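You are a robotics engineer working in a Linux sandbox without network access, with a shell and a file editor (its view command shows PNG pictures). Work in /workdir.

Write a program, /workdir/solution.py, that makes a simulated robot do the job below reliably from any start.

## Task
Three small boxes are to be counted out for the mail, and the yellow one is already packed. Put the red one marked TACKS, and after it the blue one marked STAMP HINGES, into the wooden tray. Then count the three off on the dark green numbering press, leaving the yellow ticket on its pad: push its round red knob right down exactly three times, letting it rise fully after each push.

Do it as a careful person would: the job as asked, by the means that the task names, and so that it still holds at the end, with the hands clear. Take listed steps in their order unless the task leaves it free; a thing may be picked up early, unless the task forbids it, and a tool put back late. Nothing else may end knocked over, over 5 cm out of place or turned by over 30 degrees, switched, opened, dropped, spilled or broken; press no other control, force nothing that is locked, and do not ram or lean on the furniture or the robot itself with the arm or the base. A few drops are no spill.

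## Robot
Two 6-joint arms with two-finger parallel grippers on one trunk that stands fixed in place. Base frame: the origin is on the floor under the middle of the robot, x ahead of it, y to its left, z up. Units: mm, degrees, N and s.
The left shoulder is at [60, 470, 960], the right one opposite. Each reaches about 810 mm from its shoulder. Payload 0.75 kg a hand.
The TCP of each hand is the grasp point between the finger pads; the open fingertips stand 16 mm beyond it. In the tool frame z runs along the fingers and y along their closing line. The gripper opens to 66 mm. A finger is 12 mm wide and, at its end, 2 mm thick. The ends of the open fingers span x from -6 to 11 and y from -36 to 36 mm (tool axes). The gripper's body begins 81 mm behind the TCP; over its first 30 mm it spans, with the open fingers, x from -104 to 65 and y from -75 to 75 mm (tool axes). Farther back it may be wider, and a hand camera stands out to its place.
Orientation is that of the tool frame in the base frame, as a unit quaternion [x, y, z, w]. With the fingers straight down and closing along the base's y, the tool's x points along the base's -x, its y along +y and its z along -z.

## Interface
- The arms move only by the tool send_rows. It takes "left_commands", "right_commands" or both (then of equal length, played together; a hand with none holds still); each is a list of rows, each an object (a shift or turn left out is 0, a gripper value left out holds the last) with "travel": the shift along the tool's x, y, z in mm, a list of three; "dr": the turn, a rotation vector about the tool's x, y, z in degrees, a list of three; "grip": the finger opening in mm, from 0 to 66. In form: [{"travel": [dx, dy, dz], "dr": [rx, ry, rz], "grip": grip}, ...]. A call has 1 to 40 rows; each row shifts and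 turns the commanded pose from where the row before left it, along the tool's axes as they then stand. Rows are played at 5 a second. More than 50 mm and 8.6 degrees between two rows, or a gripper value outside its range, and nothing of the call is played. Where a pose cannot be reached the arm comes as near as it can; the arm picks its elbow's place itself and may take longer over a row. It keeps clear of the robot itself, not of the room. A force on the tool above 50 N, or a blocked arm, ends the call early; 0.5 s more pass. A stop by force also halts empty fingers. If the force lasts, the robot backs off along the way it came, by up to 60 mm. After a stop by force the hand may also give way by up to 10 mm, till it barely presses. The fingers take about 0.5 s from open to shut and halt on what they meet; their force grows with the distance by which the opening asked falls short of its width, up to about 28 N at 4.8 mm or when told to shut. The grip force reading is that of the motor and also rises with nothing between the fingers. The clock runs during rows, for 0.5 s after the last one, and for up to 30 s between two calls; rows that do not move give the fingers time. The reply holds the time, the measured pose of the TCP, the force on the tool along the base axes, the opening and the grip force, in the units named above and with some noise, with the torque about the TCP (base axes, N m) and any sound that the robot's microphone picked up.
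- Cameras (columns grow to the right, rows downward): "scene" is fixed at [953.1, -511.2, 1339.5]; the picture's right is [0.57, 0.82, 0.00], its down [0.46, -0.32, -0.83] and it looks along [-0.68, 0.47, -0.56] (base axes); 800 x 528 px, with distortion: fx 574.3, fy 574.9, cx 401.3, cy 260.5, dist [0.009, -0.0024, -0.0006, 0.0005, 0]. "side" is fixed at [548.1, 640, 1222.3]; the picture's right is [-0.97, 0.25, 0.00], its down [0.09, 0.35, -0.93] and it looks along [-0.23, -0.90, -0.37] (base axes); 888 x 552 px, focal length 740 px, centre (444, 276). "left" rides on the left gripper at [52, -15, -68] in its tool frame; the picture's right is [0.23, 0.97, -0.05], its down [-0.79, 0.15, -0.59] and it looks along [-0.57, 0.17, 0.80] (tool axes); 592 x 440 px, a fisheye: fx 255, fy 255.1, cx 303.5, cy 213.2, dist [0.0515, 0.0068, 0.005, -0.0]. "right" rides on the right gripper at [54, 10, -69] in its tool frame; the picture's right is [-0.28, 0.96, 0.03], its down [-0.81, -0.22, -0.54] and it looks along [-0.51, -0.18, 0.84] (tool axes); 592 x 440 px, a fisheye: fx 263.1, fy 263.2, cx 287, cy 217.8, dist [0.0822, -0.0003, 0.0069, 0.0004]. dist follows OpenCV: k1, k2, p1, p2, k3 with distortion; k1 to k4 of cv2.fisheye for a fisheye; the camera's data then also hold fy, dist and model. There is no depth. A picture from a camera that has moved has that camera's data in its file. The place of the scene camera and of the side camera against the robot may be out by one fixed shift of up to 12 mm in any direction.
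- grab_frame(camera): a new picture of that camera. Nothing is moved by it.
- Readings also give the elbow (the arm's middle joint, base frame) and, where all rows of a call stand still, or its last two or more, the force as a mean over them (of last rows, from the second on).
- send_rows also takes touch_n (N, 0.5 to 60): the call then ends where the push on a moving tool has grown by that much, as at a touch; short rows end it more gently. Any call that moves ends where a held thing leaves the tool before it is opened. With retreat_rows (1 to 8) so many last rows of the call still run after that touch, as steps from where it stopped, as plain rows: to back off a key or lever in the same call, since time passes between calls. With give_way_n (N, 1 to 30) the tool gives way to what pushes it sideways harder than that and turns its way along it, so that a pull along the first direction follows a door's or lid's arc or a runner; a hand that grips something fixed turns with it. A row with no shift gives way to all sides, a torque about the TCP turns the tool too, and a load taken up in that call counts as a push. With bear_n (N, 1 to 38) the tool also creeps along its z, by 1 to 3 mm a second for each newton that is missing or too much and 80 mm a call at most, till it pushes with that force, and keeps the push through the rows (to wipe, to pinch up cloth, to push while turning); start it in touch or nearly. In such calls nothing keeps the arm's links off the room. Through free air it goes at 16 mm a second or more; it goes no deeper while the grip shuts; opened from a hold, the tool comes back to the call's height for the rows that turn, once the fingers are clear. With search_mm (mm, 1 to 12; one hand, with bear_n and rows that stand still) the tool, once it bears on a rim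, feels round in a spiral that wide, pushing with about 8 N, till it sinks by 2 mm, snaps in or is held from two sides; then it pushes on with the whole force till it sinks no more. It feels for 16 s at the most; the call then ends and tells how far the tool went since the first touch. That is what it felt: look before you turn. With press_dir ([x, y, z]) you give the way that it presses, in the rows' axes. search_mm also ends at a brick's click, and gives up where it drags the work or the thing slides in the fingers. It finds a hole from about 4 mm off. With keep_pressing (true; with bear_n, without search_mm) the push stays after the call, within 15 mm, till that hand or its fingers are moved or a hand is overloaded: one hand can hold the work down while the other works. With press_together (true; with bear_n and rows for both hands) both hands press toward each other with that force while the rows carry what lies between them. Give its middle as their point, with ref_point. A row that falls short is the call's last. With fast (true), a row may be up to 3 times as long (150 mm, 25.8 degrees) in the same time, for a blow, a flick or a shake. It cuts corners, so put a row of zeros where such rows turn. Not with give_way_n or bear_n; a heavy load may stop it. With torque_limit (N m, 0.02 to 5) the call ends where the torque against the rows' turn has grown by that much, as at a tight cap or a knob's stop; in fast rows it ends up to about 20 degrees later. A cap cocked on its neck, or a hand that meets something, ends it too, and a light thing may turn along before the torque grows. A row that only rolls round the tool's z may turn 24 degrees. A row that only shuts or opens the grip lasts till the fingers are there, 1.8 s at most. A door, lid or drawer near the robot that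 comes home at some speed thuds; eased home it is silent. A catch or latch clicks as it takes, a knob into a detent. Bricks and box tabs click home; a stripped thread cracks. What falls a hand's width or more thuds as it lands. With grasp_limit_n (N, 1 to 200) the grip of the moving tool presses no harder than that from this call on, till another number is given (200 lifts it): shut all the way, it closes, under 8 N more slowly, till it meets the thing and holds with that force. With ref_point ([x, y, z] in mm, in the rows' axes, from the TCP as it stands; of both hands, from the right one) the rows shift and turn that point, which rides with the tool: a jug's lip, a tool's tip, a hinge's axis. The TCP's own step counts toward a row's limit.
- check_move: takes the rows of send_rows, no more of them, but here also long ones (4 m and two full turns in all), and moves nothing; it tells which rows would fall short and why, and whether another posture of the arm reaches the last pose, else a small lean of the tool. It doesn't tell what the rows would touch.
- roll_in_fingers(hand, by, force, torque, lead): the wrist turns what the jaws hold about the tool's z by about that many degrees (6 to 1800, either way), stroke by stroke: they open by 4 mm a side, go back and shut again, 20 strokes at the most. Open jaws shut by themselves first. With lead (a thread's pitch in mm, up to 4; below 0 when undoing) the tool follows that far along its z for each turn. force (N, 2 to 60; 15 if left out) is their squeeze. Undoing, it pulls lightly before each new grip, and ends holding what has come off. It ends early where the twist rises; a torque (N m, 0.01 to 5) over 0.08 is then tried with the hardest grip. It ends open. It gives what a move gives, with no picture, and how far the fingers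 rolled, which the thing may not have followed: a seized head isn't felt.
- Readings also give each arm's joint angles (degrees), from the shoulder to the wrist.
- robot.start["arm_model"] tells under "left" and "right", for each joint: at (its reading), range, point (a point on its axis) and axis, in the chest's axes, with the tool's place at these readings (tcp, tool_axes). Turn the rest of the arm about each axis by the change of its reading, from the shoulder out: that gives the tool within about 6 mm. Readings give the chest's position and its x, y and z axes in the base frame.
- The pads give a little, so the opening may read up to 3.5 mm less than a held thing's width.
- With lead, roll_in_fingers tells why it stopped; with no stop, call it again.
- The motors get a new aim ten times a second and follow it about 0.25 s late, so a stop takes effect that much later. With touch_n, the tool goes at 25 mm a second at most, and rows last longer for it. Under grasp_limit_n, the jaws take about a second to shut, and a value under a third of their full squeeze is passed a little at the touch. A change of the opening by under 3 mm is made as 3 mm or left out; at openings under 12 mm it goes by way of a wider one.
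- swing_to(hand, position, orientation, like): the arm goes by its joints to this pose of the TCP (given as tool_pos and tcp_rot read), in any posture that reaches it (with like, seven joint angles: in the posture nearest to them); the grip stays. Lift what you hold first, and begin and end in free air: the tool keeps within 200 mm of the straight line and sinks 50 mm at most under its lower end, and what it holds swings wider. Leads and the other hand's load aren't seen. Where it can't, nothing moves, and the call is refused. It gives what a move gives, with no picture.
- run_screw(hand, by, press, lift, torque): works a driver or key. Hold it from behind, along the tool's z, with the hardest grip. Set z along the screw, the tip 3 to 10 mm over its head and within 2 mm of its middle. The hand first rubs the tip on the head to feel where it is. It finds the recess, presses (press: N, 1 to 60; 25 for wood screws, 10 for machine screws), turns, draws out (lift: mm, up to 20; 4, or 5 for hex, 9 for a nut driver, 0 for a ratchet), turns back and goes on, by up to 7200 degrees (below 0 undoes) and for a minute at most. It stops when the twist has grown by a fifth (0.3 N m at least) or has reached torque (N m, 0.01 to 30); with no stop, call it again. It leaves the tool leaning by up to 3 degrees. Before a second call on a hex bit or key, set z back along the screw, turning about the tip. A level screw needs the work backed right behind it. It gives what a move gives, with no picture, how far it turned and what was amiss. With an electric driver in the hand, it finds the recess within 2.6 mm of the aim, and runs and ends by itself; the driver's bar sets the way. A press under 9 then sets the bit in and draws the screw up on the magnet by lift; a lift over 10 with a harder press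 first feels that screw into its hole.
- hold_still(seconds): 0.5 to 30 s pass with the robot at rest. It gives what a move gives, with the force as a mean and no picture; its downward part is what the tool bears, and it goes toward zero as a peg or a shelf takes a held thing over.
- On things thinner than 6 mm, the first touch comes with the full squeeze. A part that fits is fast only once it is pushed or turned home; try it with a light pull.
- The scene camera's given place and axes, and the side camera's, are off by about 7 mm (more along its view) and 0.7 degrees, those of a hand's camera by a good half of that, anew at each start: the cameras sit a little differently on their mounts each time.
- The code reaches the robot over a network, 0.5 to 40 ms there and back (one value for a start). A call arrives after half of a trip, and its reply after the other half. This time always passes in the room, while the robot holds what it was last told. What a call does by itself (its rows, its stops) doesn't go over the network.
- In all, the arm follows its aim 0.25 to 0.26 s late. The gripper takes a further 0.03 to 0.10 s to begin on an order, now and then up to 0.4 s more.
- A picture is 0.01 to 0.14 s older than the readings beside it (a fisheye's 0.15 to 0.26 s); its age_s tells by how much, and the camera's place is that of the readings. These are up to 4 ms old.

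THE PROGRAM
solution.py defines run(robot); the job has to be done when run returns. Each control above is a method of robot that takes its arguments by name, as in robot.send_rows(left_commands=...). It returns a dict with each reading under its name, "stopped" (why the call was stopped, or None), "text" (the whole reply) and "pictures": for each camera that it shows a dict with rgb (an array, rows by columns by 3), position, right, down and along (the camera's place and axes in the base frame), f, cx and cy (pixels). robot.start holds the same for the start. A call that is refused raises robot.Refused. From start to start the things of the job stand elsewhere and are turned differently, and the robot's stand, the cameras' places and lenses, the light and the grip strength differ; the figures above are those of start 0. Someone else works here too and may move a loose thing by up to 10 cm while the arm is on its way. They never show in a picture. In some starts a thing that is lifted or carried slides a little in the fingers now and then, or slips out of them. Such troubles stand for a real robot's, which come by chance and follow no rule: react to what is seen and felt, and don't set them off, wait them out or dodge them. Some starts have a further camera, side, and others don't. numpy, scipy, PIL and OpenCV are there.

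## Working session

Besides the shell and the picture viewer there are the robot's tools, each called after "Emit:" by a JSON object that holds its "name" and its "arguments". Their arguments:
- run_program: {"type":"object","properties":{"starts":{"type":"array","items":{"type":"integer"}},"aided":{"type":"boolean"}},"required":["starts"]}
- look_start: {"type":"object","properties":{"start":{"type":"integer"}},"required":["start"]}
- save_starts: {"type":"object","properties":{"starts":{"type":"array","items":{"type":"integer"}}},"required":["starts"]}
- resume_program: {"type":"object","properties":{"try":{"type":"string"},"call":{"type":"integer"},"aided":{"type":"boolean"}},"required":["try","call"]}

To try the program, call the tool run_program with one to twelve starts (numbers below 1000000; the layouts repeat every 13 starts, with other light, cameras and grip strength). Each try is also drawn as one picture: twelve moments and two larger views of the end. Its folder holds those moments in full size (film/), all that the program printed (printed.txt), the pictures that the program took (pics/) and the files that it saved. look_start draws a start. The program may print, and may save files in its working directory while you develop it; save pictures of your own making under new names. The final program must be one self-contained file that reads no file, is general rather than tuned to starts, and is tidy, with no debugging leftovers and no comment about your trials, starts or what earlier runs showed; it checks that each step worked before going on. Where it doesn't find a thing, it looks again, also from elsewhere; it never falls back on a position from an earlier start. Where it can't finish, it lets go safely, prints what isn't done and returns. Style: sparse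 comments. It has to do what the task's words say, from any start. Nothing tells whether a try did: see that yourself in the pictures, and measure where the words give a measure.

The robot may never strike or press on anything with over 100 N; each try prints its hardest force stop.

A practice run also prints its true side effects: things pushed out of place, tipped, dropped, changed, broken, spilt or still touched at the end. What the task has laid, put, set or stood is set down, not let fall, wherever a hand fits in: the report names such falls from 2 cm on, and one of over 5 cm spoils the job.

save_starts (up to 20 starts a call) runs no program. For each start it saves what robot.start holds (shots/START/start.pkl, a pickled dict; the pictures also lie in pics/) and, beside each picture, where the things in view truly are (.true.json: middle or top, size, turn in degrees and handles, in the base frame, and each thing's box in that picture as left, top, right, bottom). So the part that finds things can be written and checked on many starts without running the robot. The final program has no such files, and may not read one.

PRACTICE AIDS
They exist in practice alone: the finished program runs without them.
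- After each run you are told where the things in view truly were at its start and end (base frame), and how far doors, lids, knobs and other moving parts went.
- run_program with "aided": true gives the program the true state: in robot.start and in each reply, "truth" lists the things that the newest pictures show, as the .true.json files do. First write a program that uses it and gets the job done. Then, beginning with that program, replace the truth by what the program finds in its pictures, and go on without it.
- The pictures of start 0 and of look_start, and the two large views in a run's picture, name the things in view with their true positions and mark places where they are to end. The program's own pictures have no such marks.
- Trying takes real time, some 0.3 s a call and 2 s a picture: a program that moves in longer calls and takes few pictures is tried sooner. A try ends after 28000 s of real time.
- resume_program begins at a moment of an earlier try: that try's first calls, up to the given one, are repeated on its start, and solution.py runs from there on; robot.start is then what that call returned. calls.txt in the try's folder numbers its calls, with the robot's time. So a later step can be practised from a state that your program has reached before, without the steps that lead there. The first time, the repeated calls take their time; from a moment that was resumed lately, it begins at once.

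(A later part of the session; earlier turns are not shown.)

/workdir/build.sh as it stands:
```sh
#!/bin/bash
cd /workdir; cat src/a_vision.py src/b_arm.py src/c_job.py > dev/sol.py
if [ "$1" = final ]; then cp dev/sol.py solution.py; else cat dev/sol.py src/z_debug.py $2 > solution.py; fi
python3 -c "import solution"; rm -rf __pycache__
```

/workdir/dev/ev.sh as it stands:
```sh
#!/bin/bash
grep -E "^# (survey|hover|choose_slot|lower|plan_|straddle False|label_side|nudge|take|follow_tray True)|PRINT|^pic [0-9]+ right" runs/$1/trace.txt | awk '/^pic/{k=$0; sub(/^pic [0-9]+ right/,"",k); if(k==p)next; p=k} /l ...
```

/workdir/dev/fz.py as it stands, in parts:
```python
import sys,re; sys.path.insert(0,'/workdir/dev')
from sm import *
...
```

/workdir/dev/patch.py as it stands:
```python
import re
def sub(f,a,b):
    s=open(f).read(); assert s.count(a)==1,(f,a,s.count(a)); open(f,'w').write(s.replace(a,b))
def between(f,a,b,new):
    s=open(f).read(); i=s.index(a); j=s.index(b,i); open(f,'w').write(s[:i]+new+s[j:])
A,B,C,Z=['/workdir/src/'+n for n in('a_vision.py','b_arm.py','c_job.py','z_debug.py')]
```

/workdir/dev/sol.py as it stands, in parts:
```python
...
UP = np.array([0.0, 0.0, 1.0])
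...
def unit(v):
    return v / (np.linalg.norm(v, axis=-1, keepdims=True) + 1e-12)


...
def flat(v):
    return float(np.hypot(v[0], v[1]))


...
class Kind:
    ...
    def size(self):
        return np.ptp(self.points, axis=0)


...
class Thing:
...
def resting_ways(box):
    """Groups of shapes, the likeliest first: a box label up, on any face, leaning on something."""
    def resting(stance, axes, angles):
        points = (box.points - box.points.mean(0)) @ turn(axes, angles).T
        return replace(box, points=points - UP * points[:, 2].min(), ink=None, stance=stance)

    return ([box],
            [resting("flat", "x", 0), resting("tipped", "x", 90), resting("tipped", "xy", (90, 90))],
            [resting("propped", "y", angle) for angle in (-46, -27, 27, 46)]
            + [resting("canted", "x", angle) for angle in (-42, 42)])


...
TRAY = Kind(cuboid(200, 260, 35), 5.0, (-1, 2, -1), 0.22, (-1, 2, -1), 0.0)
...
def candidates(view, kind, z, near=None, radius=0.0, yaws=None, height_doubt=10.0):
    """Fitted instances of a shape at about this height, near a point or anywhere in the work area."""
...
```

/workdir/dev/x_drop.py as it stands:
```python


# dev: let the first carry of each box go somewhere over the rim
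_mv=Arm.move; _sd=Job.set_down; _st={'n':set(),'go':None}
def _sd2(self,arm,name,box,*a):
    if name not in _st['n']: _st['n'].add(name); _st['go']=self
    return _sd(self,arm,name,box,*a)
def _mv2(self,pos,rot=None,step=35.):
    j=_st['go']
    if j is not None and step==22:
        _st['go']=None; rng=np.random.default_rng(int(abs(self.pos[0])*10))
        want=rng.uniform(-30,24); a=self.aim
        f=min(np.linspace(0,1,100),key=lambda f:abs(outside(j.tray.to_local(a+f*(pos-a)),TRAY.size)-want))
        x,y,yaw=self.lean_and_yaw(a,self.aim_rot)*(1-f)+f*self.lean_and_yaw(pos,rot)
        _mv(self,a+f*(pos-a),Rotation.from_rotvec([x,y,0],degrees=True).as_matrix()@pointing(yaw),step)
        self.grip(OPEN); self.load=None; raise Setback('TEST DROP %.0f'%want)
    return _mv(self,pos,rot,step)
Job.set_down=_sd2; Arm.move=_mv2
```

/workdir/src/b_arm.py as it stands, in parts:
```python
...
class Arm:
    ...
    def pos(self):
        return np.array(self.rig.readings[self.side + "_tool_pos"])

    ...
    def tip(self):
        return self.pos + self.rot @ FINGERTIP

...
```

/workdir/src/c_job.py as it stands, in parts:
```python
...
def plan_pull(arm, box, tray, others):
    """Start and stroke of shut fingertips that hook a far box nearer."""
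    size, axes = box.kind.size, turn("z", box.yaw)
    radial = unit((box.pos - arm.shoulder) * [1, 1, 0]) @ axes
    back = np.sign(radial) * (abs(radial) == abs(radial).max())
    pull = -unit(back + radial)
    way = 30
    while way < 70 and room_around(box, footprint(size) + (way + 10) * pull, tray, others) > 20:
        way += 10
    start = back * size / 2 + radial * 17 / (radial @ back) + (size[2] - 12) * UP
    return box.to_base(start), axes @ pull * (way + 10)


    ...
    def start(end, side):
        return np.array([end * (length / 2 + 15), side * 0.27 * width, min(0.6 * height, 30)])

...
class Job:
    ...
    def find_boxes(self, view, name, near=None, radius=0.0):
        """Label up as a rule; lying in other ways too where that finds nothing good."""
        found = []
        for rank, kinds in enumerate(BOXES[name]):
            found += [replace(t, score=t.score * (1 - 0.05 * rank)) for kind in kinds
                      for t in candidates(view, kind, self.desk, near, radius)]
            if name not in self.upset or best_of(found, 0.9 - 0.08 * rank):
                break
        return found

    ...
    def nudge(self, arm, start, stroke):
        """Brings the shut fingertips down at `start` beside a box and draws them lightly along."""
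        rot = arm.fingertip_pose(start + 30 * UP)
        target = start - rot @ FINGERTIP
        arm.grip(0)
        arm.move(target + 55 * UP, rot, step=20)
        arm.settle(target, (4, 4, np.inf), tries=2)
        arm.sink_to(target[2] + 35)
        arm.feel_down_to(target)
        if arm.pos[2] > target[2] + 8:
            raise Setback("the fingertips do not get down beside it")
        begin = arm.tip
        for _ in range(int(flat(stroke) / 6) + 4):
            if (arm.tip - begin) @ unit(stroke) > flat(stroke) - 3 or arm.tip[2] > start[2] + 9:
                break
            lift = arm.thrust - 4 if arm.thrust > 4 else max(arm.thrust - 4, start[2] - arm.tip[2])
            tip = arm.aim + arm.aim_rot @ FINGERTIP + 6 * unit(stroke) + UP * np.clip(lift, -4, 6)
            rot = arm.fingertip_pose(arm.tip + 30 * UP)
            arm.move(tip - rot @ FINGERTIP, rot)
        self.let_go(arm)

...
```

Emit:
{"name": "resume_program", "arguments": {"try": "009_start12", "call": 62, "aided": true}}

```text
start 12: the program ran to its end; ended at 314 s after 245 calls; force stops 0; side effects: none; picture: runs/013_start12/film.png
truly, at the start (base frame, mm): supply box middle [472.0, -323.0, 755.0], turned -98.0 degrees; outgoing mail tray top [495.0, -100.0, 741.0], turned -179.0 degrees; supply box middle [649.0, -304.0, 755.0], turned 68.0 degrees; numbering press knob middle [495.0, 126.0, 812.0], turned to -0.0 degrees (shut 0.0, open 18.0); lot ticket middle [466.0, 125.0, 750.0], turned -178.0 degrees; supply box middle [538.0, -4.0, 759.0], turned -179.0 degrees; outgoing mail tray middle [495.0, -100.0, 755.0], turned -179.0 degrees; numbering press middle [499.0, 126.0, 780.0], turned -88.0 degrees
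truly, at the end (base frame, mm): supply box middle [461.0, -78.0, 759.0], turned -179.0 degrees; outgoing mail tray top [495.0, -101.0, 741.0], turned -179.0 degrees; supply box middle [542.0, -153.0, 759.0], turned 15.0 degrees; numbering press knob middle [495.0, 126.0, 812.0], turned to -0.0 degrees (shut 0.0, open 18.0); lot ticket middle [466.0, 125.0, 750.0], turned -178.0 degrees; bookplate card middle [612.0, 399.0, 738.0], turned -83.0 degrees
truly, parts that move: numbering press knob turns from 0 (shut) to 18 (open) degrees: -0 at the start, -0 to 16.8 on the way, -0 at the end; desk right top drawer slides from 0 (shut) to 360 (open) mm: 0 at the start, 0 to 0 on the way, 0 at the end; desk right second drawer slides from 0 (shut) to 360 (open) mm: 36.8 at the start, 36.8 to 36.8 on the way, 36.8 at the end; postage printer print key slides from 0 (shut) to 3 (open) mm: -0 at the start, -0 to -0 on the way, -0 at the end; postal scale tare key slides from 0 (shut) to 3 (open) mm: -0 at the start, -0 to -0 on the way, -0 at the end
blue box: the fingertips do not get down beside it
blue box: stopped in row 6 (right hand): the held thing left the tool; the commanded pose is now the measured one
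Done: both boxes packed and the knob pushed three times.
```

```bash
cd /workdir && dev/ev.sh 013_start12; awk '/plan_pull/{p=1} p{print} /PRINT blue box: the f/{exit}' runs/013_start12/trace.txt | cut -c1-170 | sed -E 's/ +/ /g; s/res \[[^]]*\]//'; grep -B12 -A6 "PRINT blue box: stopped" runs/013_start12/trace.txt | cut -c1-170 | sed -E 's/ +/ /g; s/res \[[^]]*\]//'; ls runs/012_start5/film runs/013_start12/film
```

```text
pic 0 right [([520, -150, 759], -164, 0), ([726, -311, 755], 74, 0)]
# survey <[486 -98 729] yaw 4 s 0.86 h 35f pic 3> 
# survey <[ 520. -156 729] yaw 19 s 0.77 h 35fL pic 3> 
# hover_over (<[ 522 -148 737] yaw 19 s 0.98 h 35fL pic 5>,[19 10. 0. ]) 
# take None 
# choose_slot ([461 -74 737. ],4.8) 
# lower_until_touch -3 
pic 7 right [([463, -77, 759], -179, 0), ([726, -311, 755], 74, 0)]
# survey <[ 747 -303 739] yaw 78 s 0.80 h 35fL pic 9> 
# hover_over (<[ 719 -305 728] yaw 78 s 1.00 h 35fL pic 11>,[258 -30. 20. ]) 
# plan_pull ([ 762 -306 751],[-80. -1 0. ]) 
PRINT blue box: the fingertips do not get down beside it
pic 13 right [([463, -77, 759], -179, 0), ([707, -312, 755], 74, 0)]
# survey <[ 707 -307 734] yaw 78 s 0.79 h 35fL pic 13> 
# hover_over (<[ 704 -302 728] yaw 77 s 0.99 h 35fL pic 15>,[ 78 30. -20. ]) 
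# take None 
PRINT blue box: stopped in row 6 (right hand): the held thing left the tool; the commanded pose is now the measured one
pic 18 right [([463, -77, 759], -179, 0), ([714, -312, 755], 76, 0)]
# survey <[ 714 -307 728] yaw 80 s 0.88 h 35fL pic 18> 
# hover_over (<[ 710 -302 728] yaw 80 s 0.99 h 35fL pic 20>,[ 80 30. -20. ]) 
# take None 
# choose_slot ([ 535 -146 744],18.5) 
# lower_until_touch -9 
pic 22 right [([461, -78, 759], -179, 0), ([542, -153, 759], 15, 0)]
# survey <[506 123 884] yaw 5 s 0.74 h 23f pic 28> 
PRINT Done: both boxes packed and the knob pushed three times.
# plan_pull ([ 762.5 -306.4 751.3],[-80. -1.6 0. ]) 
 mv r 126.2 2 [ 693.9 -356.8 874.3] err [-0.1 2. 1.4] F [-22. 0.2 1. ]  g 0.0 spare 52 
 mv r 129.9 16 [ 751. -309. 818.3] err [-1.9 -0.4 -0.9] F [-26.8 -7.1 5.6]  g 0.0 spare 43 
 mv r 130.9 2 [ 752.1 -308.9 799.8] err [-0.8 -0.3 -0.3] F [-26.7 -6.4 6. ]  g 0.0 spare 41 
 mv r 131.8 2 [ 752.1 -309.2 788.4] err [-1.3 -0.8 -0.7] F [-26.9 -6.8 7.2]  g 0.0 spare 41 
 mv r 132.8 2 [ 754.8 -308.8 781.2] err [ 0.8 -0.8 3.1] F [-26.2 -6.9 8.7]  g 0.0 spare 38 
 mv r 133.7 2 [ 757.6 -309.1 780.1] err [ 5. -1.2 13. ] F [-24.9 -6.8 11.4]  g 0.0 spare 38 
 mv r 134.7 2 [ 760.6 -309.4 779.8] err [11.3 -1.9 23.7] F [10.7 -0.7 9.7]  g 0.0 spare 38 
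 mv r 135.6 2 [ 760.8 -309.2 779.1] err [16.9 -2.2 34. ] F [26.6 2.9 9.6]  g 0.0 spare 40 
 mv r 136.5 2 [ 759.8 -308.7 779.1] err [21.4 -2.1 45. ] F [27.6 3.5 14. ]  g 0.0 spare 44 
PRINT blue box: the fingertips do not get down beside it
 mv r 161.8 4 [ 702.6 -304. 816.4] err [ 0. -1.2 1.8] F [-30.7 -5. 3. ]  g 65.9 spare 35 
pic 16 right [([463.0, -77.0, 759.0], -179.0, 0), ([707.0, -312.0, 755.0], 74.0, 0)]
# sight_box <[ 706.4 -306. 731.2] yaw 77.6 s 0.89 tilt [-2.9 -0.4] h 35fL pic 16> 
 mv r 163.7 1 [ 702.3 -304. 804.8] err [-0.3 -1.2 1.8] F [-22.4 -4.4 5.7]  g 65.9 spare 34 
 mv r 164.8 2 [ 702.8 -303.9 793.5] err [-1.1 0.3 1.5] F [-17.7 -2.5 5.1]  g 65.9 spare 34 
 mv r 165.8 2 [ 702.4 -303.6 781.1] err [-2.4 2.1 0.1] F [-28.8 -3.9 6.4]  g 65.9 spare 33 
 mv r 166.7 2 [ 704.2 -303.9 770.1] err [-1.8 3.4 0.1] F [-28.4 -3.3 7.5]  g 65.9 spare 31 
 mv r 167.7 2 [ 705.1 -305.5 760.7] err [-0.9 3.3 1.2] F [-29.8 -3.6 8. ]  g 65.9 spare 30 
# straddle True 
 mv r 169.2 2 [ 706.4 -305.4 761.1] err [0.4 3.4 1.6] F [-6.9 -0.5 4.3]  g 50.5 spare 30 
# take None 
 mv r 173.4 6 [ 700.4 -309. 812.6] err [ 0.3 0. -2. ] F [5.2 0.9 1.1]  g 0.0 spare 31 
PRINT blue box: stopped in row 6 (right hand): the held thing left the tool; the commanded pose is now the measured one
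 mv r 174.5 3 [ 695.7 -309.4 839.2] err [ -4.4 -0.4 -25.4] F [-5.4 -0.8 -8.9]  g 0.0 spare 29 
 mv r 175.3 1 [ 696. -309.2 852.1] err [ -4.1 -0.2 -25.9] F [-4.7 -0.4 -9.9]  g 0.0 spare 27 
 mv r 176.6 2 [ 697.1 -308.6 856.4] err [ -3. 0.4 -21.6] F [11.4 1.7 -6. ]  g 65.5 spare 26 
pic 17 left 
pic 18 right [([463.0, -77.0, 759.0], -179.0, 0), ([714.0, -312.0, 755.0], 76.0, 0)]
# survey <[ 714.4 -307.6 728.9] yaw 80.1 s 0.88 tilt [-1.9 -0.8] h 35fL pic 18> 
runs/012_start5/film:
00_0s.png
01_19s.png
02_38s.png
03_53s.png
04_74s.png
05_92s.png
06_106s.png
07_129s.png
08_154s.png
09_182s.png
10_214s.png
11_245s.png

runs/013_start12/film:
00_0s.png
01_20s.png
02_41s.png
03_59s.png
04_82s.png
05_99s.png
06_126s.png
07_152s.png
08_189s.png
09_222s.png
10_275s.png
11_314s.png
```

```bash
cd /workdir && python3 - <<'E'
import sys; sys.path.insert(0,'/workdir/dev')
from patch import *
between(C,'        if arm.pos[2] > target[2] + 8:','            tip = arm.aim','''        begin, length = arm.tip, flat(stroke)
        if begin[2] > start[2] + 8:
            length = min(length, 25)  # if they rest on its top, a longer drag would tip it
        for _ in range(int(length / 6) + 7):
            if (arm.tip - begin) @ unit(stroke) > length - 3 or arm.tip[2] > begin[2] + 8:
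                break
            lift = arm.thrust - 4 if arm.thrust > 4 else max(arm.thrust - 4, begin[2] - arm.tip[2])
''')
sub(C,"radial * 17 / (radial @ back) + (size[2] - 12) * UP","radial * 21 / (radial @ back) + (size[2] - 11) * UP")
sub(C,"while way < 70 and","while way < 60 and")
E
./build.sh dev dev/x_drop.py
```

```text
(no output)
```

Emit:
{"name": "run_program", "arguments": {"starts": [3,6,13,14], "aided": true}}

```text
start 3: the program ran to its end; ended at 323 s after 338 calls; force stops 0; side effects: none; picture: runs/014_start3/film.png
truly, at the start (base frame, mm): supply box middle [348.0, -383.0, 745.0], turned -121.0 degrees; outgoing mail tray top [433.0, -163.0, 732.0], turned -166.0 degrees; supply box middle [595.0, -327.0, 745.0], turned -9.0 degrees; numbering press knob middle [473.0, 102.0, 803.0], turned to -0.0 degrees (shut 0.0, open 18.0); supply box middle [454.0, -60.0, 749.0], turned -166.0 degrees; lot ticket middle [443.0, 103.0, 741.0], turned 178.0 degrees; outgoing mail tray middle [433.0, -163.0, 745.0], turned -166.0 degrees; numbering press middle [477.0, 102.0, 771.0], turned -92.0 degrees
truly, at the end (base frame, mm): supply box middle [437.0, -167.0, 749.0], turned -148.0 degrees; outgoing mail tray top [434.0, -158.0, 732.0], turned -166.0 degrees; supply box middle [376.0, -80.0, 749.0], turned 25.0 degrees; numbering press knob middle [474.0, 97.0, 803.0], turned to -0.0 degrees (shut 0.0, open 18.0); outgoing mail tray middle [434.0, -158.0, 745.0], turned -166.0 degrees; bookplate card middle [596.0, 419.0, 729.0], turned -94.0 degrees
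truly, parts that move: numbering press knob turns from 0 (shut) to 18 (open) degrees: -0 at the start, -0 to 16.8 on the way, -0 at the end; desk right top drawer slides from 0 (shut) to 360 (open) mm: 0 at the start, 0 to 0 on the way, 0 at the end; postal scale tare key slides from 0 (shut) to 3 (open) mm: -0 at the start, -0 to -0 on the way, -0 at the end; desk right second drawer slides from 0 (shut) to 360 (open) mm: 0 at the start, 0 to 0 on the way, 0 at the end; postage printer print key slides from 0 (shut) to 3 (open) mm: -0 at the start, -0 to -0 on the way, -0 at the end
red box: it is no longer under the hand
red box: TEST DROP 22
blue box: TEST DROP 16
Done: both boxes packed and the knob pushed three times.

start 6: the program ran to its end; ended at 315 s after 307 calls; force stops 0; side effects: supply box was let fall 5 cm into its place; picture: runs/014_start6/film.png
truly, at the start (base frame, mm): supply box middle [425.0, -307.0, 740.0], turned -161.0 degrees; outgoing mail tray top [385.0, -26.0, 726.0], turned -180.0 degrees; supply box middle [310.0, -364.0, 740.0], turned 150.0 degrees; numbering press knob middle [411.0, 203.0, 797.0], turned to -0.0 degrees (shut 0.0, open 18.0); supply box middle [429.0, 69.0, 744.0], turned -180.0 degrees; outgoing mail tray middle [385.0, -26.0, 740.0], turned -180.0 degrees; lot ticket middle [381.0, 205.0, 735.0], turned 178.0 degrees; numbering press middle [414.0, 203.0, 765.0], turned -92.0 degrees; receipt card middle [570.0, 79.0, 723.0], turned -69.0 degrees; book middle [653.0, -305.0, 840.0], turned -150.0 degrees; ink pad middle [591.0, -98.0, 729.0], turned -126.0 degrees; small parcel middle [614.0, 273.0, 752.0], turned -106.0 degrees
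truly, at the end (base frame, mm): supply box middle [369.0, -33.0, 744.0], turned -85.0 degrees; outgoing mail tray top [386.0, -31.0, 726.0], turned -180.0 degrees; supply box middle [435.0, -94.0, 744.0], turned 179.0 degrees; numbering press knob middle [413.0, 201.0, 797.0], turned to -0.0 degrees (shut 0.0, open 18.0); lot ticket middle [384.0, 202.0, 735.0], turned 178.0 degrees; numbering press middle [417.0, 200.0, 765.0], turned -92.0 degrees; bookplate card middle [538.0, 464.0, 723.0], turned -65.0 degrees; book middle [653.0, -305.0, 840.0], turned -150.0 degrees
truly, parts that move: numbering press knob turns from 0 (shut) to 18 (open) degrees: -0 at the start, -0 to 16.8 on the way, -0 at the end; desk right top drawer slides from 0 (shut) to 360 (open) mm: 0 at the start, 0 to 0 on the way, 0 at the end; desk right second drawer slides from 0 (shut) to 360 (open) mm: 31.9 at the start, 31.9 to 31.9 on the way, 31.9 at the end; postal scale tare key slides from 0 (shut) to 3 (open) mm: -0 at the start, -0 to -0 on the way, -0 at the end
red box: it is no longer under the hand
red box: TEST DROP 16
red box: it is not where it was seen
blue box: TEST DROP -28
Done: both boxes packed and the knob pushed three times.

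start 13: the program ran to its end; ended at 367 s after 346 calls; force stops 0; side effects: none; picture: runs/014_start13/film.png
truly, at the start (base frame, mm): supply box middle [392.0, -358.0, 744.0], turned -36.0 degrees; outgoing mail tray top [468.0, -169.0, 730.0], turned 173.0 degrees; supply box middle [540.0, -369.0, 744.0], turned 80.0 degrees; numbering press knob middle [505.0, 105.0, 801.0], turned to -0.0 degrees (shut 0.0, open 18.0); lot ticket middle [476.0, 101.0, 739.0], turned -174.0 degrees; supply box middle [525.0, -81.0, 748.0], turned 173.0 degrees; outgoing mail tray middle [468.0, -169.0, 744.0], turned 173.0 degrees; numbering press middle [509.0, 105.0, 769.0], turned -84.0 degrees; china bell middle [696.0, -330.0, 779.0], turned 121.0 degrees
truly, at the end (base frame, mm): supply box middle [476.0, -222.0, 748.0], turned -10.0 degrees; outgoing mail tray top [468.0, -169.0, 730.0], turned 173.0 degrees; supply box middle [445.0, -132.0, 748.0], turned 98.0 degrees; numbering press knob middle [502.0, 103.0, 801.0], turned to -0.0 degrees (shut 0.0, open 18.0); outgoing mail tray middle [468.0, -169.0, 744.0], turned 173.0 degrees; bookplate card middle [595.0, 392.0, 727.0], turned -114.0 degrees
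truly, parts that move: numbering press knob turns from 0 (shut) to 18 (open) degrees: -0 at the start, -0 to 16.8 on the way, -0 at the end; desk right top drawer slides from 0 (shut) to 360 (open) mm: 0 at the start, 0 to 0 on the way, 0 at the end; desk right second drawer slides from 0 (shut) to 360 (open) mm: 47.5 at the start, 47.5 to 47.5 on the way, 47.5 at the end; postal scale tare key slides from 0 (shut) to 3 (open) mm: -0 at the start, -0 to -0 on the way, -0 at the end
red box: TEST DROP -17
blue box: stopped in row 6 (right hand): the held thing left the tool; the commanded pose is now the measured one
blue box: it is no longer under the hand
blue box: TEST DROP 17
Done: both boxes packed and the knob pushed three times.

start 14: the program ran to its end; ended at 334 s after 333 calls; force stops 0; side effects: none; picture: runs/014_start14/film.png
truly, at the start (base frame, mm): supply box middle [324.0, -172.0, 741.0], turned -95.0 degrees; outgoing mail tray top [502.0, 16.0, 727.0], turned -165.0 degrees; supply box middle [629.0, -237.0, 741.0], turned -3.0 degrees; numbering press knob middle [498.0, 266.0, 798.0], turned to -0.0 degrees (shut 0.0, open 18.0); outgoing mail tray middle [502.0, 16.0, 741.0], turned -165.0 degrees; supply box middle [521.0, 120.0, 745.0], turned -165.0 degrees; lot ticket middle [468.0, 263.0, 736.0], turned -174.0 degrees; numbering press middle [501.0, 267.0, 766.0], turned -84.0 degrees
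truly, at the end (base frame, mm): supply box middle [517.0, -37.0, 745.0], turned -171.0 degrees; outgoing mail tray top [500.0, 17.0, 727.0], turned -165.0 degrees; supply box middle [466.0, 55.0, 745.0], turned 59.0 degrees; numbering press knob middle [498.0, 266.0, 798.0], turned to -0.0 degrees (shut 0.0, open 18.0); lot ticket middle [469.0, 263.0, 736.0], turned -174.0 degrees; numbering press middle [502.0, 267.0, 766.0], turned -84.0 degrees
truly, parts that move: numbering press knob turns from 0 (shut) to 18 (open) degrees: -0 at the start, -0 to 16.8 on the way, -0 at the end; desk right top drawer slides from 0 (shut) to 360 (open) mm: 0 at the start, 0 to 0 on the way, 0 at the end; desk right second drawer slides from 0 (shut) to 360 (open) mm: 0 at the start, 0 to 0 on the way, 0 at the end; postal scale tare key slides from 0 (shut) to 3 (open) mm: -0 at the start, -0 to -0 on the way, -0 at the end; postage printer print key slides from 0 (shut) to 3 (open) mm: -0 at the start, -0 to -0 on the way, -0 at the end
red box: TEST DROP 1
blue box: TEST DROP -19
blue box: it is not where it was seen
blue box: it is not where it was seen
Done: both boxes packed and the knob pushed three times.
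```

```bash
cd /workdir && for s in 3 6 13 14; do echo == $s; dev/ev.sh 014_start$s | grep -vE "take None|choose_slot|h 23f"; done; grep -B3 "PRINT blue box: stopped" runs/014_start13/trace.txt | cut -c1-150
```

```text
== 3
pic 1 right [([348, -383, 745], -121, 0), ([595, -327, 745], -9, 0)]
# survey <[ 435 -152 723] yaw 14 s 0.98 h 35f pic 0> 
# survey <[ 342 -375 729] yaw 59 s 0.98 h 35fL pic 1> 
# hover_over (<[ 342 -383 729. ] yaw 58 s 0.99 h 35fL pic 7>,[59 0. 0. ]) 
pic 8 right [([405, -403, 745], -122, 0), ([595, -327, 745], -9, 0)]
PRINT red box: it is no longer under the hand
# survey <[ 406 -397 726] yaw 58 s 0.97 h 35fL pic 9> 
# hover_over (<[ 400. -402 728] yaw 57 s 0.99 h 35fL pic 13>,[58 0. 0. ]) 
PRINT red box: TEST DROP 22
pic 20 right [([427, -353, 753], -148, 90), ([595, -327, 745], -9, 0)]
# survey <[ 422 -337 725] yaw 32 s 0.89 h 50t pic 17> 
# hover_over (<[ 421 -354 725] yaw 32 s 0.85 h 50t pic 24>,[32 0. 0. ]) 
# label_side -1 
# lower_until_touch -1 
pic 32 right [([437, -171, 749], -148, 0), ([595, -327, 745], -9, 0)]
# survey <[ 598 -321 728] yaw 170 s 1.00 h 35fL pic 38> 
# hover_over (<[ 591 -335. 724] yaw 171 s 1.00 h 35fL pic 39>,[350 10. 0. ]) 
PRINT blue box: TEST DROP 16
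pic 46 right [([437, -171, 749], -148, 0), ([539, -317, 753], 1, 90)]
# survey <[ 537 -316 731] yaw 2 s 0.72 h 50t pic 43> 
# hover_over (<[ 528 -312 729] yaw 1 s 0.93 h 50t pic 50>,[2 0. 0. ]) 
# label_side -1 
# lower_until_touch 1 
pic 57 right [([437, -167, 749], -148, 0), ([376, -80, 749], 25, 0)]
PRINT Done: both boxes packed and the knob pushed three times.
== 6
pic 1 right [([425, -307, 740], -161, 0), ([310, -364, 740], 150, 0)]
# survey <[374 -28 718] yaw -0 s 0.80 h 35f pic 3> 
# survey <[ 426 -306 728] yaw 19 s 0.99 h 35fL pic 0> 
# hover_over (<[ 422 -302 725] yaw 25 s 0.97 h 35fL pic 7>,[19 0. 0. ]) 
pic 8 right [([371, -301, 740], -162, 0), ([310, -364, 740], 150, 0)]
PRINT red box: it is no longer under the hand
# survey <[ 369 -301 726] yaw 24 s 0.92 h 35fL pic 12> 
# hover_over (<[ 368. -294 725] yaw 24 s 0.98 h 35fL pic 13>,[24 0. 0. ]) 
PRINT red box: TEST DROP 16
pic 19 right [([405, -198, 747], -167, 90), ([310, -364, 740], 150, 0)]
# survey <[ 398 -200 719] yaw 19 s 0.75 h 50t pic 19> 
PRINT red box: it is not where it was seen
# survey <[ 398. -200 718] yaw 20 s 0.87 h 50t pic 28> 
# hover_over (<[ 401 -189. 730] yaw 19 s 0.86 h 50t pic 32>,[20 0. 0. ]) 
# label_side -1 
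# lower_until_touch -2 
pic 41 right [([368, -29, 744], -85, 0), ([310, -364, 740], 150, 0)]
# survey <[ 303 -368 723] yaw 149 s 0.99 h 35fL pic 44> 
# hover_over (<[ 306 -355 723] yaw 155 s 0.99 h 35fL pic 48>,[329 5. 0. ]) 
PRINT blue box: TEST DROP -28
pic 55 right [([368, -29, 744], -85, 0), ([426, -117, 744], 178, 0)]
# survey <[ 420 -120 721] yaw 3 s 0.98 h 35fL pic 55> 
# hover_over (<[ 418 -109 729] yaw 3 s 0.95 h 35fL pic 59>,[3 5. 0. ]) 
# lower_until_touch 16 
pic 65 right [([369, -33, 744], -85, 0), ([435, -94, 744], 179, 0)]
PRINT Done: both boxes packed and the knob pushed three times.
== 13
pic 1 right [([392, -358, 744], -36, 0), ([540, -369, 744], 80, 0)]
# survey <[ 475 -164 728] yaw 172 s 0.78 h 35f pic 2> 
# survey <[ 396 -348 731] yaw 143 s 0.99 h 35fL pic 1> 
# hover_over (<[ 390 -347 729] yaw 141 s 0.99 h 35fL pic 7>,[323 0. 0. ]) 
PRINT red box: TEST DROP -17
pic 14 right [([419, -249, 755], -10, 90), ([540, -369, 744], 80, 0)]
# survey <[ 411 -267 724] yaw 168 s 0.86 h 50t pic 12> 
# hover_over (<[ 412 -243 736] yaw 167 s 0.75 h 50t pic 18>,[348 0. 0. ]) 
# label_side -1 
# lower_until_touch -0 
pic 29 right [([476, -222, 748], -10, 0), ([540, -369, 744], 80, 0)]
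# survey <[ 535 -372 722] yaw 78 s 0.99 h 35fL pic 35> 
# hover_over (<[ 539 -368. 727] yaw 78 s 0.99 h 35fL pic 36>,[78 0. 0. ]) 
PRINT blue box: stopped in row 6 (right hand): the held thing left the tool; the commanded pose is now the measured one
pic 41 right [([476, -222, 748], -10, 0), ([530, -372, 744], 81, 0)]
# survey <[ 527 -376 724] yaw 78 s 1.00 h 35fL pic 41> 
# hover_over (<[ 528 -370 728] yaw 78 s 1.00 h 35fL pic 45>,[78 0. 0. ]) 
pic 46 right [([476, -222, 748], -10, 0), ([464, -359, 744], 81, 0)]
PRINT blue box: it is no longer under the hand
# survey <[ 464 -359 723] yaw 79 s 0.93 h 35fL pic 50> 
# hover_over (<[ 463. -353 728] yaw 78 s 1.00 h 35fL pic 54>,[79 0. 0. ]) 
PRINT blue box: TEST DROP 17
pic 62 right [([476, -222, 748], -10, 0), ([456, -359, 744], 82, 0)]
# survey <[ 452 -358 725. ] yaw 79 s 1.00 h 35fL pic 62> 
# hover_over (<[ 455 -354 729. ] yaw 79 s 1.00 h 35fL pic 66>,[79 0. 0. ]) 
# lower_until_touch 5 
pic 70 right [([476, -222, 748], -10, 0), ([445, -132, 748], 98, 0)]
PRINT Done: both boxes packed and the knob pushed three times.
== 14
pic 1 right [([324, -172, 741], -95, 0), ([629, -237, 741], -3, 0)]
# survey <[504. 9 719] yaw 15 s 0.81 h 35f pic 0> 
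# survey <[ 313 -176 731] yaw 82 s 0.99 h 35fL pic 1> 
# hover_over (<[ 329 -169 723] yaw 81 s 0.97 h 35fL pic 7>,[82 25. 0. ]) 
PRINT red box: TEST DROP 1
pic 13 right [([366, -91, 748], -75, 90), ([629, -237, 741], -3, 0)]
# survey <[ 369 -117 723] yaw 104 s 0.93 h 50t pic 11> 
# hover_over (<[372 -80 720] yaw 101 s 0.95 h 50t pic 17>,[104 20. 0. ]) 
# label_side 1 
# lower_until_touch -1 
pic 24 right [([520, -30, 745], -173, 0), ([629, -237, 741], -3, 0)]
# survey <[ 627 -244 719] yaw 177 s 1.00 h 35fL pic 28> 
# hover_over (<[ 633. -237 726. ] yaw 174 s 0.98 h 35fL pic 31>,[357 30. 0. ]) 
PRINT blue box: TEST DROP -19
pic 37 right [([520, -29, 745], -173, 0), ([536, -81, 778], 32, 4)]
# survey <[530. -56 725] yaw 27 s 0.73 h 50t pic 37> 
PRINT blue box: it is not where it was seen
# survey <[532 -63 729] yaw 32 s 0.99 h 35fL pic 42> 
PRINT blue box: it is not where it was seen
# survey <[534. -95 744] yaw 28 s 0.96 h 35fL pic 53> 
# hover_over (<[539 -78. 737] yaw 25 s 0.74 h 65p pic 59>,[26 30. 0. ]) 
# lower_until_touch -24 
pic 64 right [([517, -37, 745], -171, 0), ([466, 55, 745], 59, 0)]
PRINT Done: both boxes packed and the knob pushed three times.
  mv r 130.4 2 [ 538.7 -365.9  751.9] err [1.6 0.8 5.1] F [-14.7  -2.7   3.6] res [14.4  2.8 12.4] g 48.8 spare 117  
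# take None 
  mv r 134.7 6 [ 532.4 -367.9  807.1] err [-0.1  0.2 -4.4] F [2.7 1.  0.2] res [-2.5 -1.1 -6.5] g 0.0 spare 113  
PRINT blue box: stopped in row 6 (right hand): the held thing left the tool; the commanded pose is now the measured one
```

```bash
cd /workdir && grep -B32 -A5 "lower_until_touch 16" runs/014_start6/trace.txt | cut -c1-150 | sed -E 's/ +/ /g; s/res \[[^]]*\]//'; python3 dev/sm.py 014
```

```text
pic 60 right [([368.0, -29.0, 744.0], -85.0, 0), ([426.0, -117.0, 744.0], 178.0, 0)]
# sight_box <[ 424.8 -110.9 726.7] yaw 3.4 s 0.98 tilt [-1.2 0.1] h 35fL pic 60> 
 mv r 213.6 1 [ 427.1 -108.7 805. ] err [-0.9 0.4 1.7] F [-13.5 -13.6 1.5]  g 65.9 spare 102 
 mv r 214.3 1 [ 428.5 -110.1 805.1] err [0.5 1.1 1.8] F [3.2 4.3 3.4]  g 65.9 spare 101 
pic 61 right [([368.0, -29.0, 744.0], -85.0, 0), ([426.0, -117.0, 744.0], 178.0, 0)]
# sight_box <[ 424.4 -111.7 726.5] yaw 3.6 s 0.99 tilt [-1.6 -0.6] h 35fL pic 61> 
 mv r 216.1 1 [ 429.1 -109.3 803.8] err [1.1 1.9 6.5] F [2.7 3.5 4.8]  g 65.9 spare 102 
 mv r 216.8 1 [ 428.8 -109.2 798.4] err [0.8 2. 7.1] F [3.2 3.7 5.1]  g 65.9 spare 102 
 mv r 217.7 2 [ 427.6 -111.1 787.2] err [1. 1.8 6.9] F [3.2 3.2 5. ]  g 65.9 spare 105 
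 mv r 218.6 2 [ 427.7 -110.8 776. ] err [1.6 2.3 6.7] F [3.3 3.5 6.1]  g 65.9 spare 105 
 mv r 219.5 2 [ 428.3 -110.3 765.9] err [2.8 3.3 7.6] F [1.6 2.8 5.9]  g 65.7 spare 106 
 mv r 220.4 2 [ 428. -110.3 757.5] err [ 3.6 4.2 10.2] F [3.1 4.3 8.2]  g 65.7 spare 107 
 mv r 221.2 1 [ 427.4 -111. 754.8] err [ 3.8 4.3 10.2] F [3.3 5.2 8.1]  g 65.7 spare 108 
# straddle True 
 mv r 223.2 2 [ 426.7 -114.1 750.5] err [3.1 1.2 5.9] F [1.3 1.9 4.4]  g 48.6 spare 109 
# take None 
 mv r 224.7 5 [ 420.1 -121.9 797.8] err [ -3.5 -6.6 -18.1] F [-0.3 -2.4 -8.6]  g 48.6 spare 109 
 mv r 225.4 1 [ 420.5 -121.4 803.5] err [ -3.1 -6.1 -18.6] F [-1.2 -0.7 -8.4]  g 48.6 spare 108 
pic 62 scene 
pic 63 side 
# follow_tray False 
# choose_slot ([439.4 -89.5 722.1],7.5) 
 mv r 226.6 2 [441.9 -92. 823.3] err [ 0.4 -2.8 1.2] F [-13.8 -14.5 0.1]  g 48.6 spare 78 
pic 64 scene 
# follow_tray False 
 mv r 227.7 2 [443. -90.6 815.8] err [ 1.5 -1.4 3.7] F [-1.8 -2.1 4.1]  g 48.6 spare 78 
 mv r 228.6 2 [443.6 -89.7 807.6] err [ 2.1 -0.5 5.5] F [1.2 1. 4.8]  g 48.6 spare 78 
 mv r 229.5 2 [443.7 -89.3 797.3] err [ 2.2 -0.1 5.2] F [4. 2.5 4.6]  g 48.6 spare 79 
 mv r 230.4 2 [444.1 -89.1 786.6] err [2.6 0.1 4.5] F [1.6 2.1 3.9]  g 48.6 spare 78 
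 mv r 231.3 2 [445.1 -87.8 780.6] err [3.6 1.4 8.5] F [1.9 2.5 8.5]  g 48.6 spare 78 
 mv r 232.2 2 [445. -87.4 771. ] err [3.5 1.8 8.9] F [-0.2 -0.9 6.5]  g 48.8 spare 78 
 mv r 233.1 2 [445.8 -87. 765. ] err [ 4.3 2.2 12.9] F [-2.3 -2.4 12.2]  g 48.6 spare 79 
# lower_until_touch 16.1 
 mv r 233.8 1 [444.3 -88.5 765.1] err [2.8 0.7 1.6] F [-4.2 -4.6 2.2]  g 48.6 spare 79 
 mv r 235.3 2 [443.4 -89.5 764.9] err [ 1.9 -0.3 1.4] F [-8.5 -9. 2.9]  g 65.5 spare 79 
 mv r 236.7 4 [439.1 -95.1 807.5] err [ -2.4 -5.9 -20.5] F [-2.3 -1.9 -7.6]  g 65.5 spare 76 
 mv r 237.4 1 [439.9 -94.4 815.7] err [ -1.6 -5.2 -20.7] F [-1. -2.7 -8.3]  g 65.5 spare 74 
 mv r 238.5 3 [442.1 -91.2 900.7] err [ 0.6 -2. -20.3] F [ 0.4 -1.6 -7.4]  g 65.5 spare 55 
014_start13 res [ 0.  0. -2.] [5. 3. 6.] touch ['-0.1', '5.0'] cpu 91.
    3 d19.1 F25 L16 felt[1. 0. 2.] k((16.8),)[571. 111.] | d19.1 F27 L22 felt[1. 1. 2.] k((16.8),)[570. 111.] | d19.5 F26 L20 felt[1. 1. 3.] k((16.8),)[569. 110.]
014_start14 res [-0.  0. -3.] [ 5.  4. 10.] touch ['-1.7', '-24.1'] cpu 68.
    3 d20.3 F43 L43 felt[-2. -2.  0.] k((16.8),)[564. 273.] | d19.7 F38 L34 felt[-1.  0.  1.] k((16.8),)[564. 273.] | d19.6 F40 L36 felt[0. 1. 0.] k((16.8),)[564. 273.]
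014_start3 res [ 1.  1. -2.] [6. 6. 9.] touch ['-1.1', '1.4'] cpu 48.
    3 d19.5 F38 L36 felt[ 0. -1.  2.] k((16.8),)[540.  98.] | d19.3 F40 L35 felt[ 0. -1.  1.] k((16.8),)[541.  96.] | d19.6 F41 L36 felt[0. 0. 1.] k((16.8),)[542.  94.]
014_start6 res [-0. -1. -2.] [5. 4. 7.] touch ['-2.3', '16.1'] cpu 78.
    3 d17.7 F21 L13 felt-- k((16.8),)[477. 200.] | d18.5 F24 L17 felt-- k((16.8),)[478. 199.] | d18.5 F20 L14 felt-- k((16.8),)[479. 198.]
```

```bash
cd /workdir && python3 - <<'E'
import sys; sys.path.insert(0,'/workdir/dev')
from patch import *
sub(A,'''a box label up, on any face, leaning on something."""''','''a box label up, on any face, on top of or against something."""''')
sub(A,'''            [resting("propped", "y", angle)''','''            [replace(box, stance="perched")] + [resting("propped", "y", angle)''')
sub(C,'''            found += [replace(t, score=t.score * (1 - 0.05 * rank)) for kind in kinds
                      for t in candidates(view, kind, self.desk, near, radius)]
''','''            for kind in kinds:
                level = self.desk + TRAY.size[2] * (kind.stance == "perched")
                found += [replace(t, score=t.score * (1 - 0.05 * rank))
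                          for t in candidates(view, kind, level, near, radius)]
''')
E
cat > dev/x_noside.py <<'E'


# dev: as if there were no side camera
_run2=run
def run(robot):
    robot.start['pictures'].pop('side',None)
    _run2(robot)
E
./build.sh dev dev/x_noside.py
```

```text
(no output)
```

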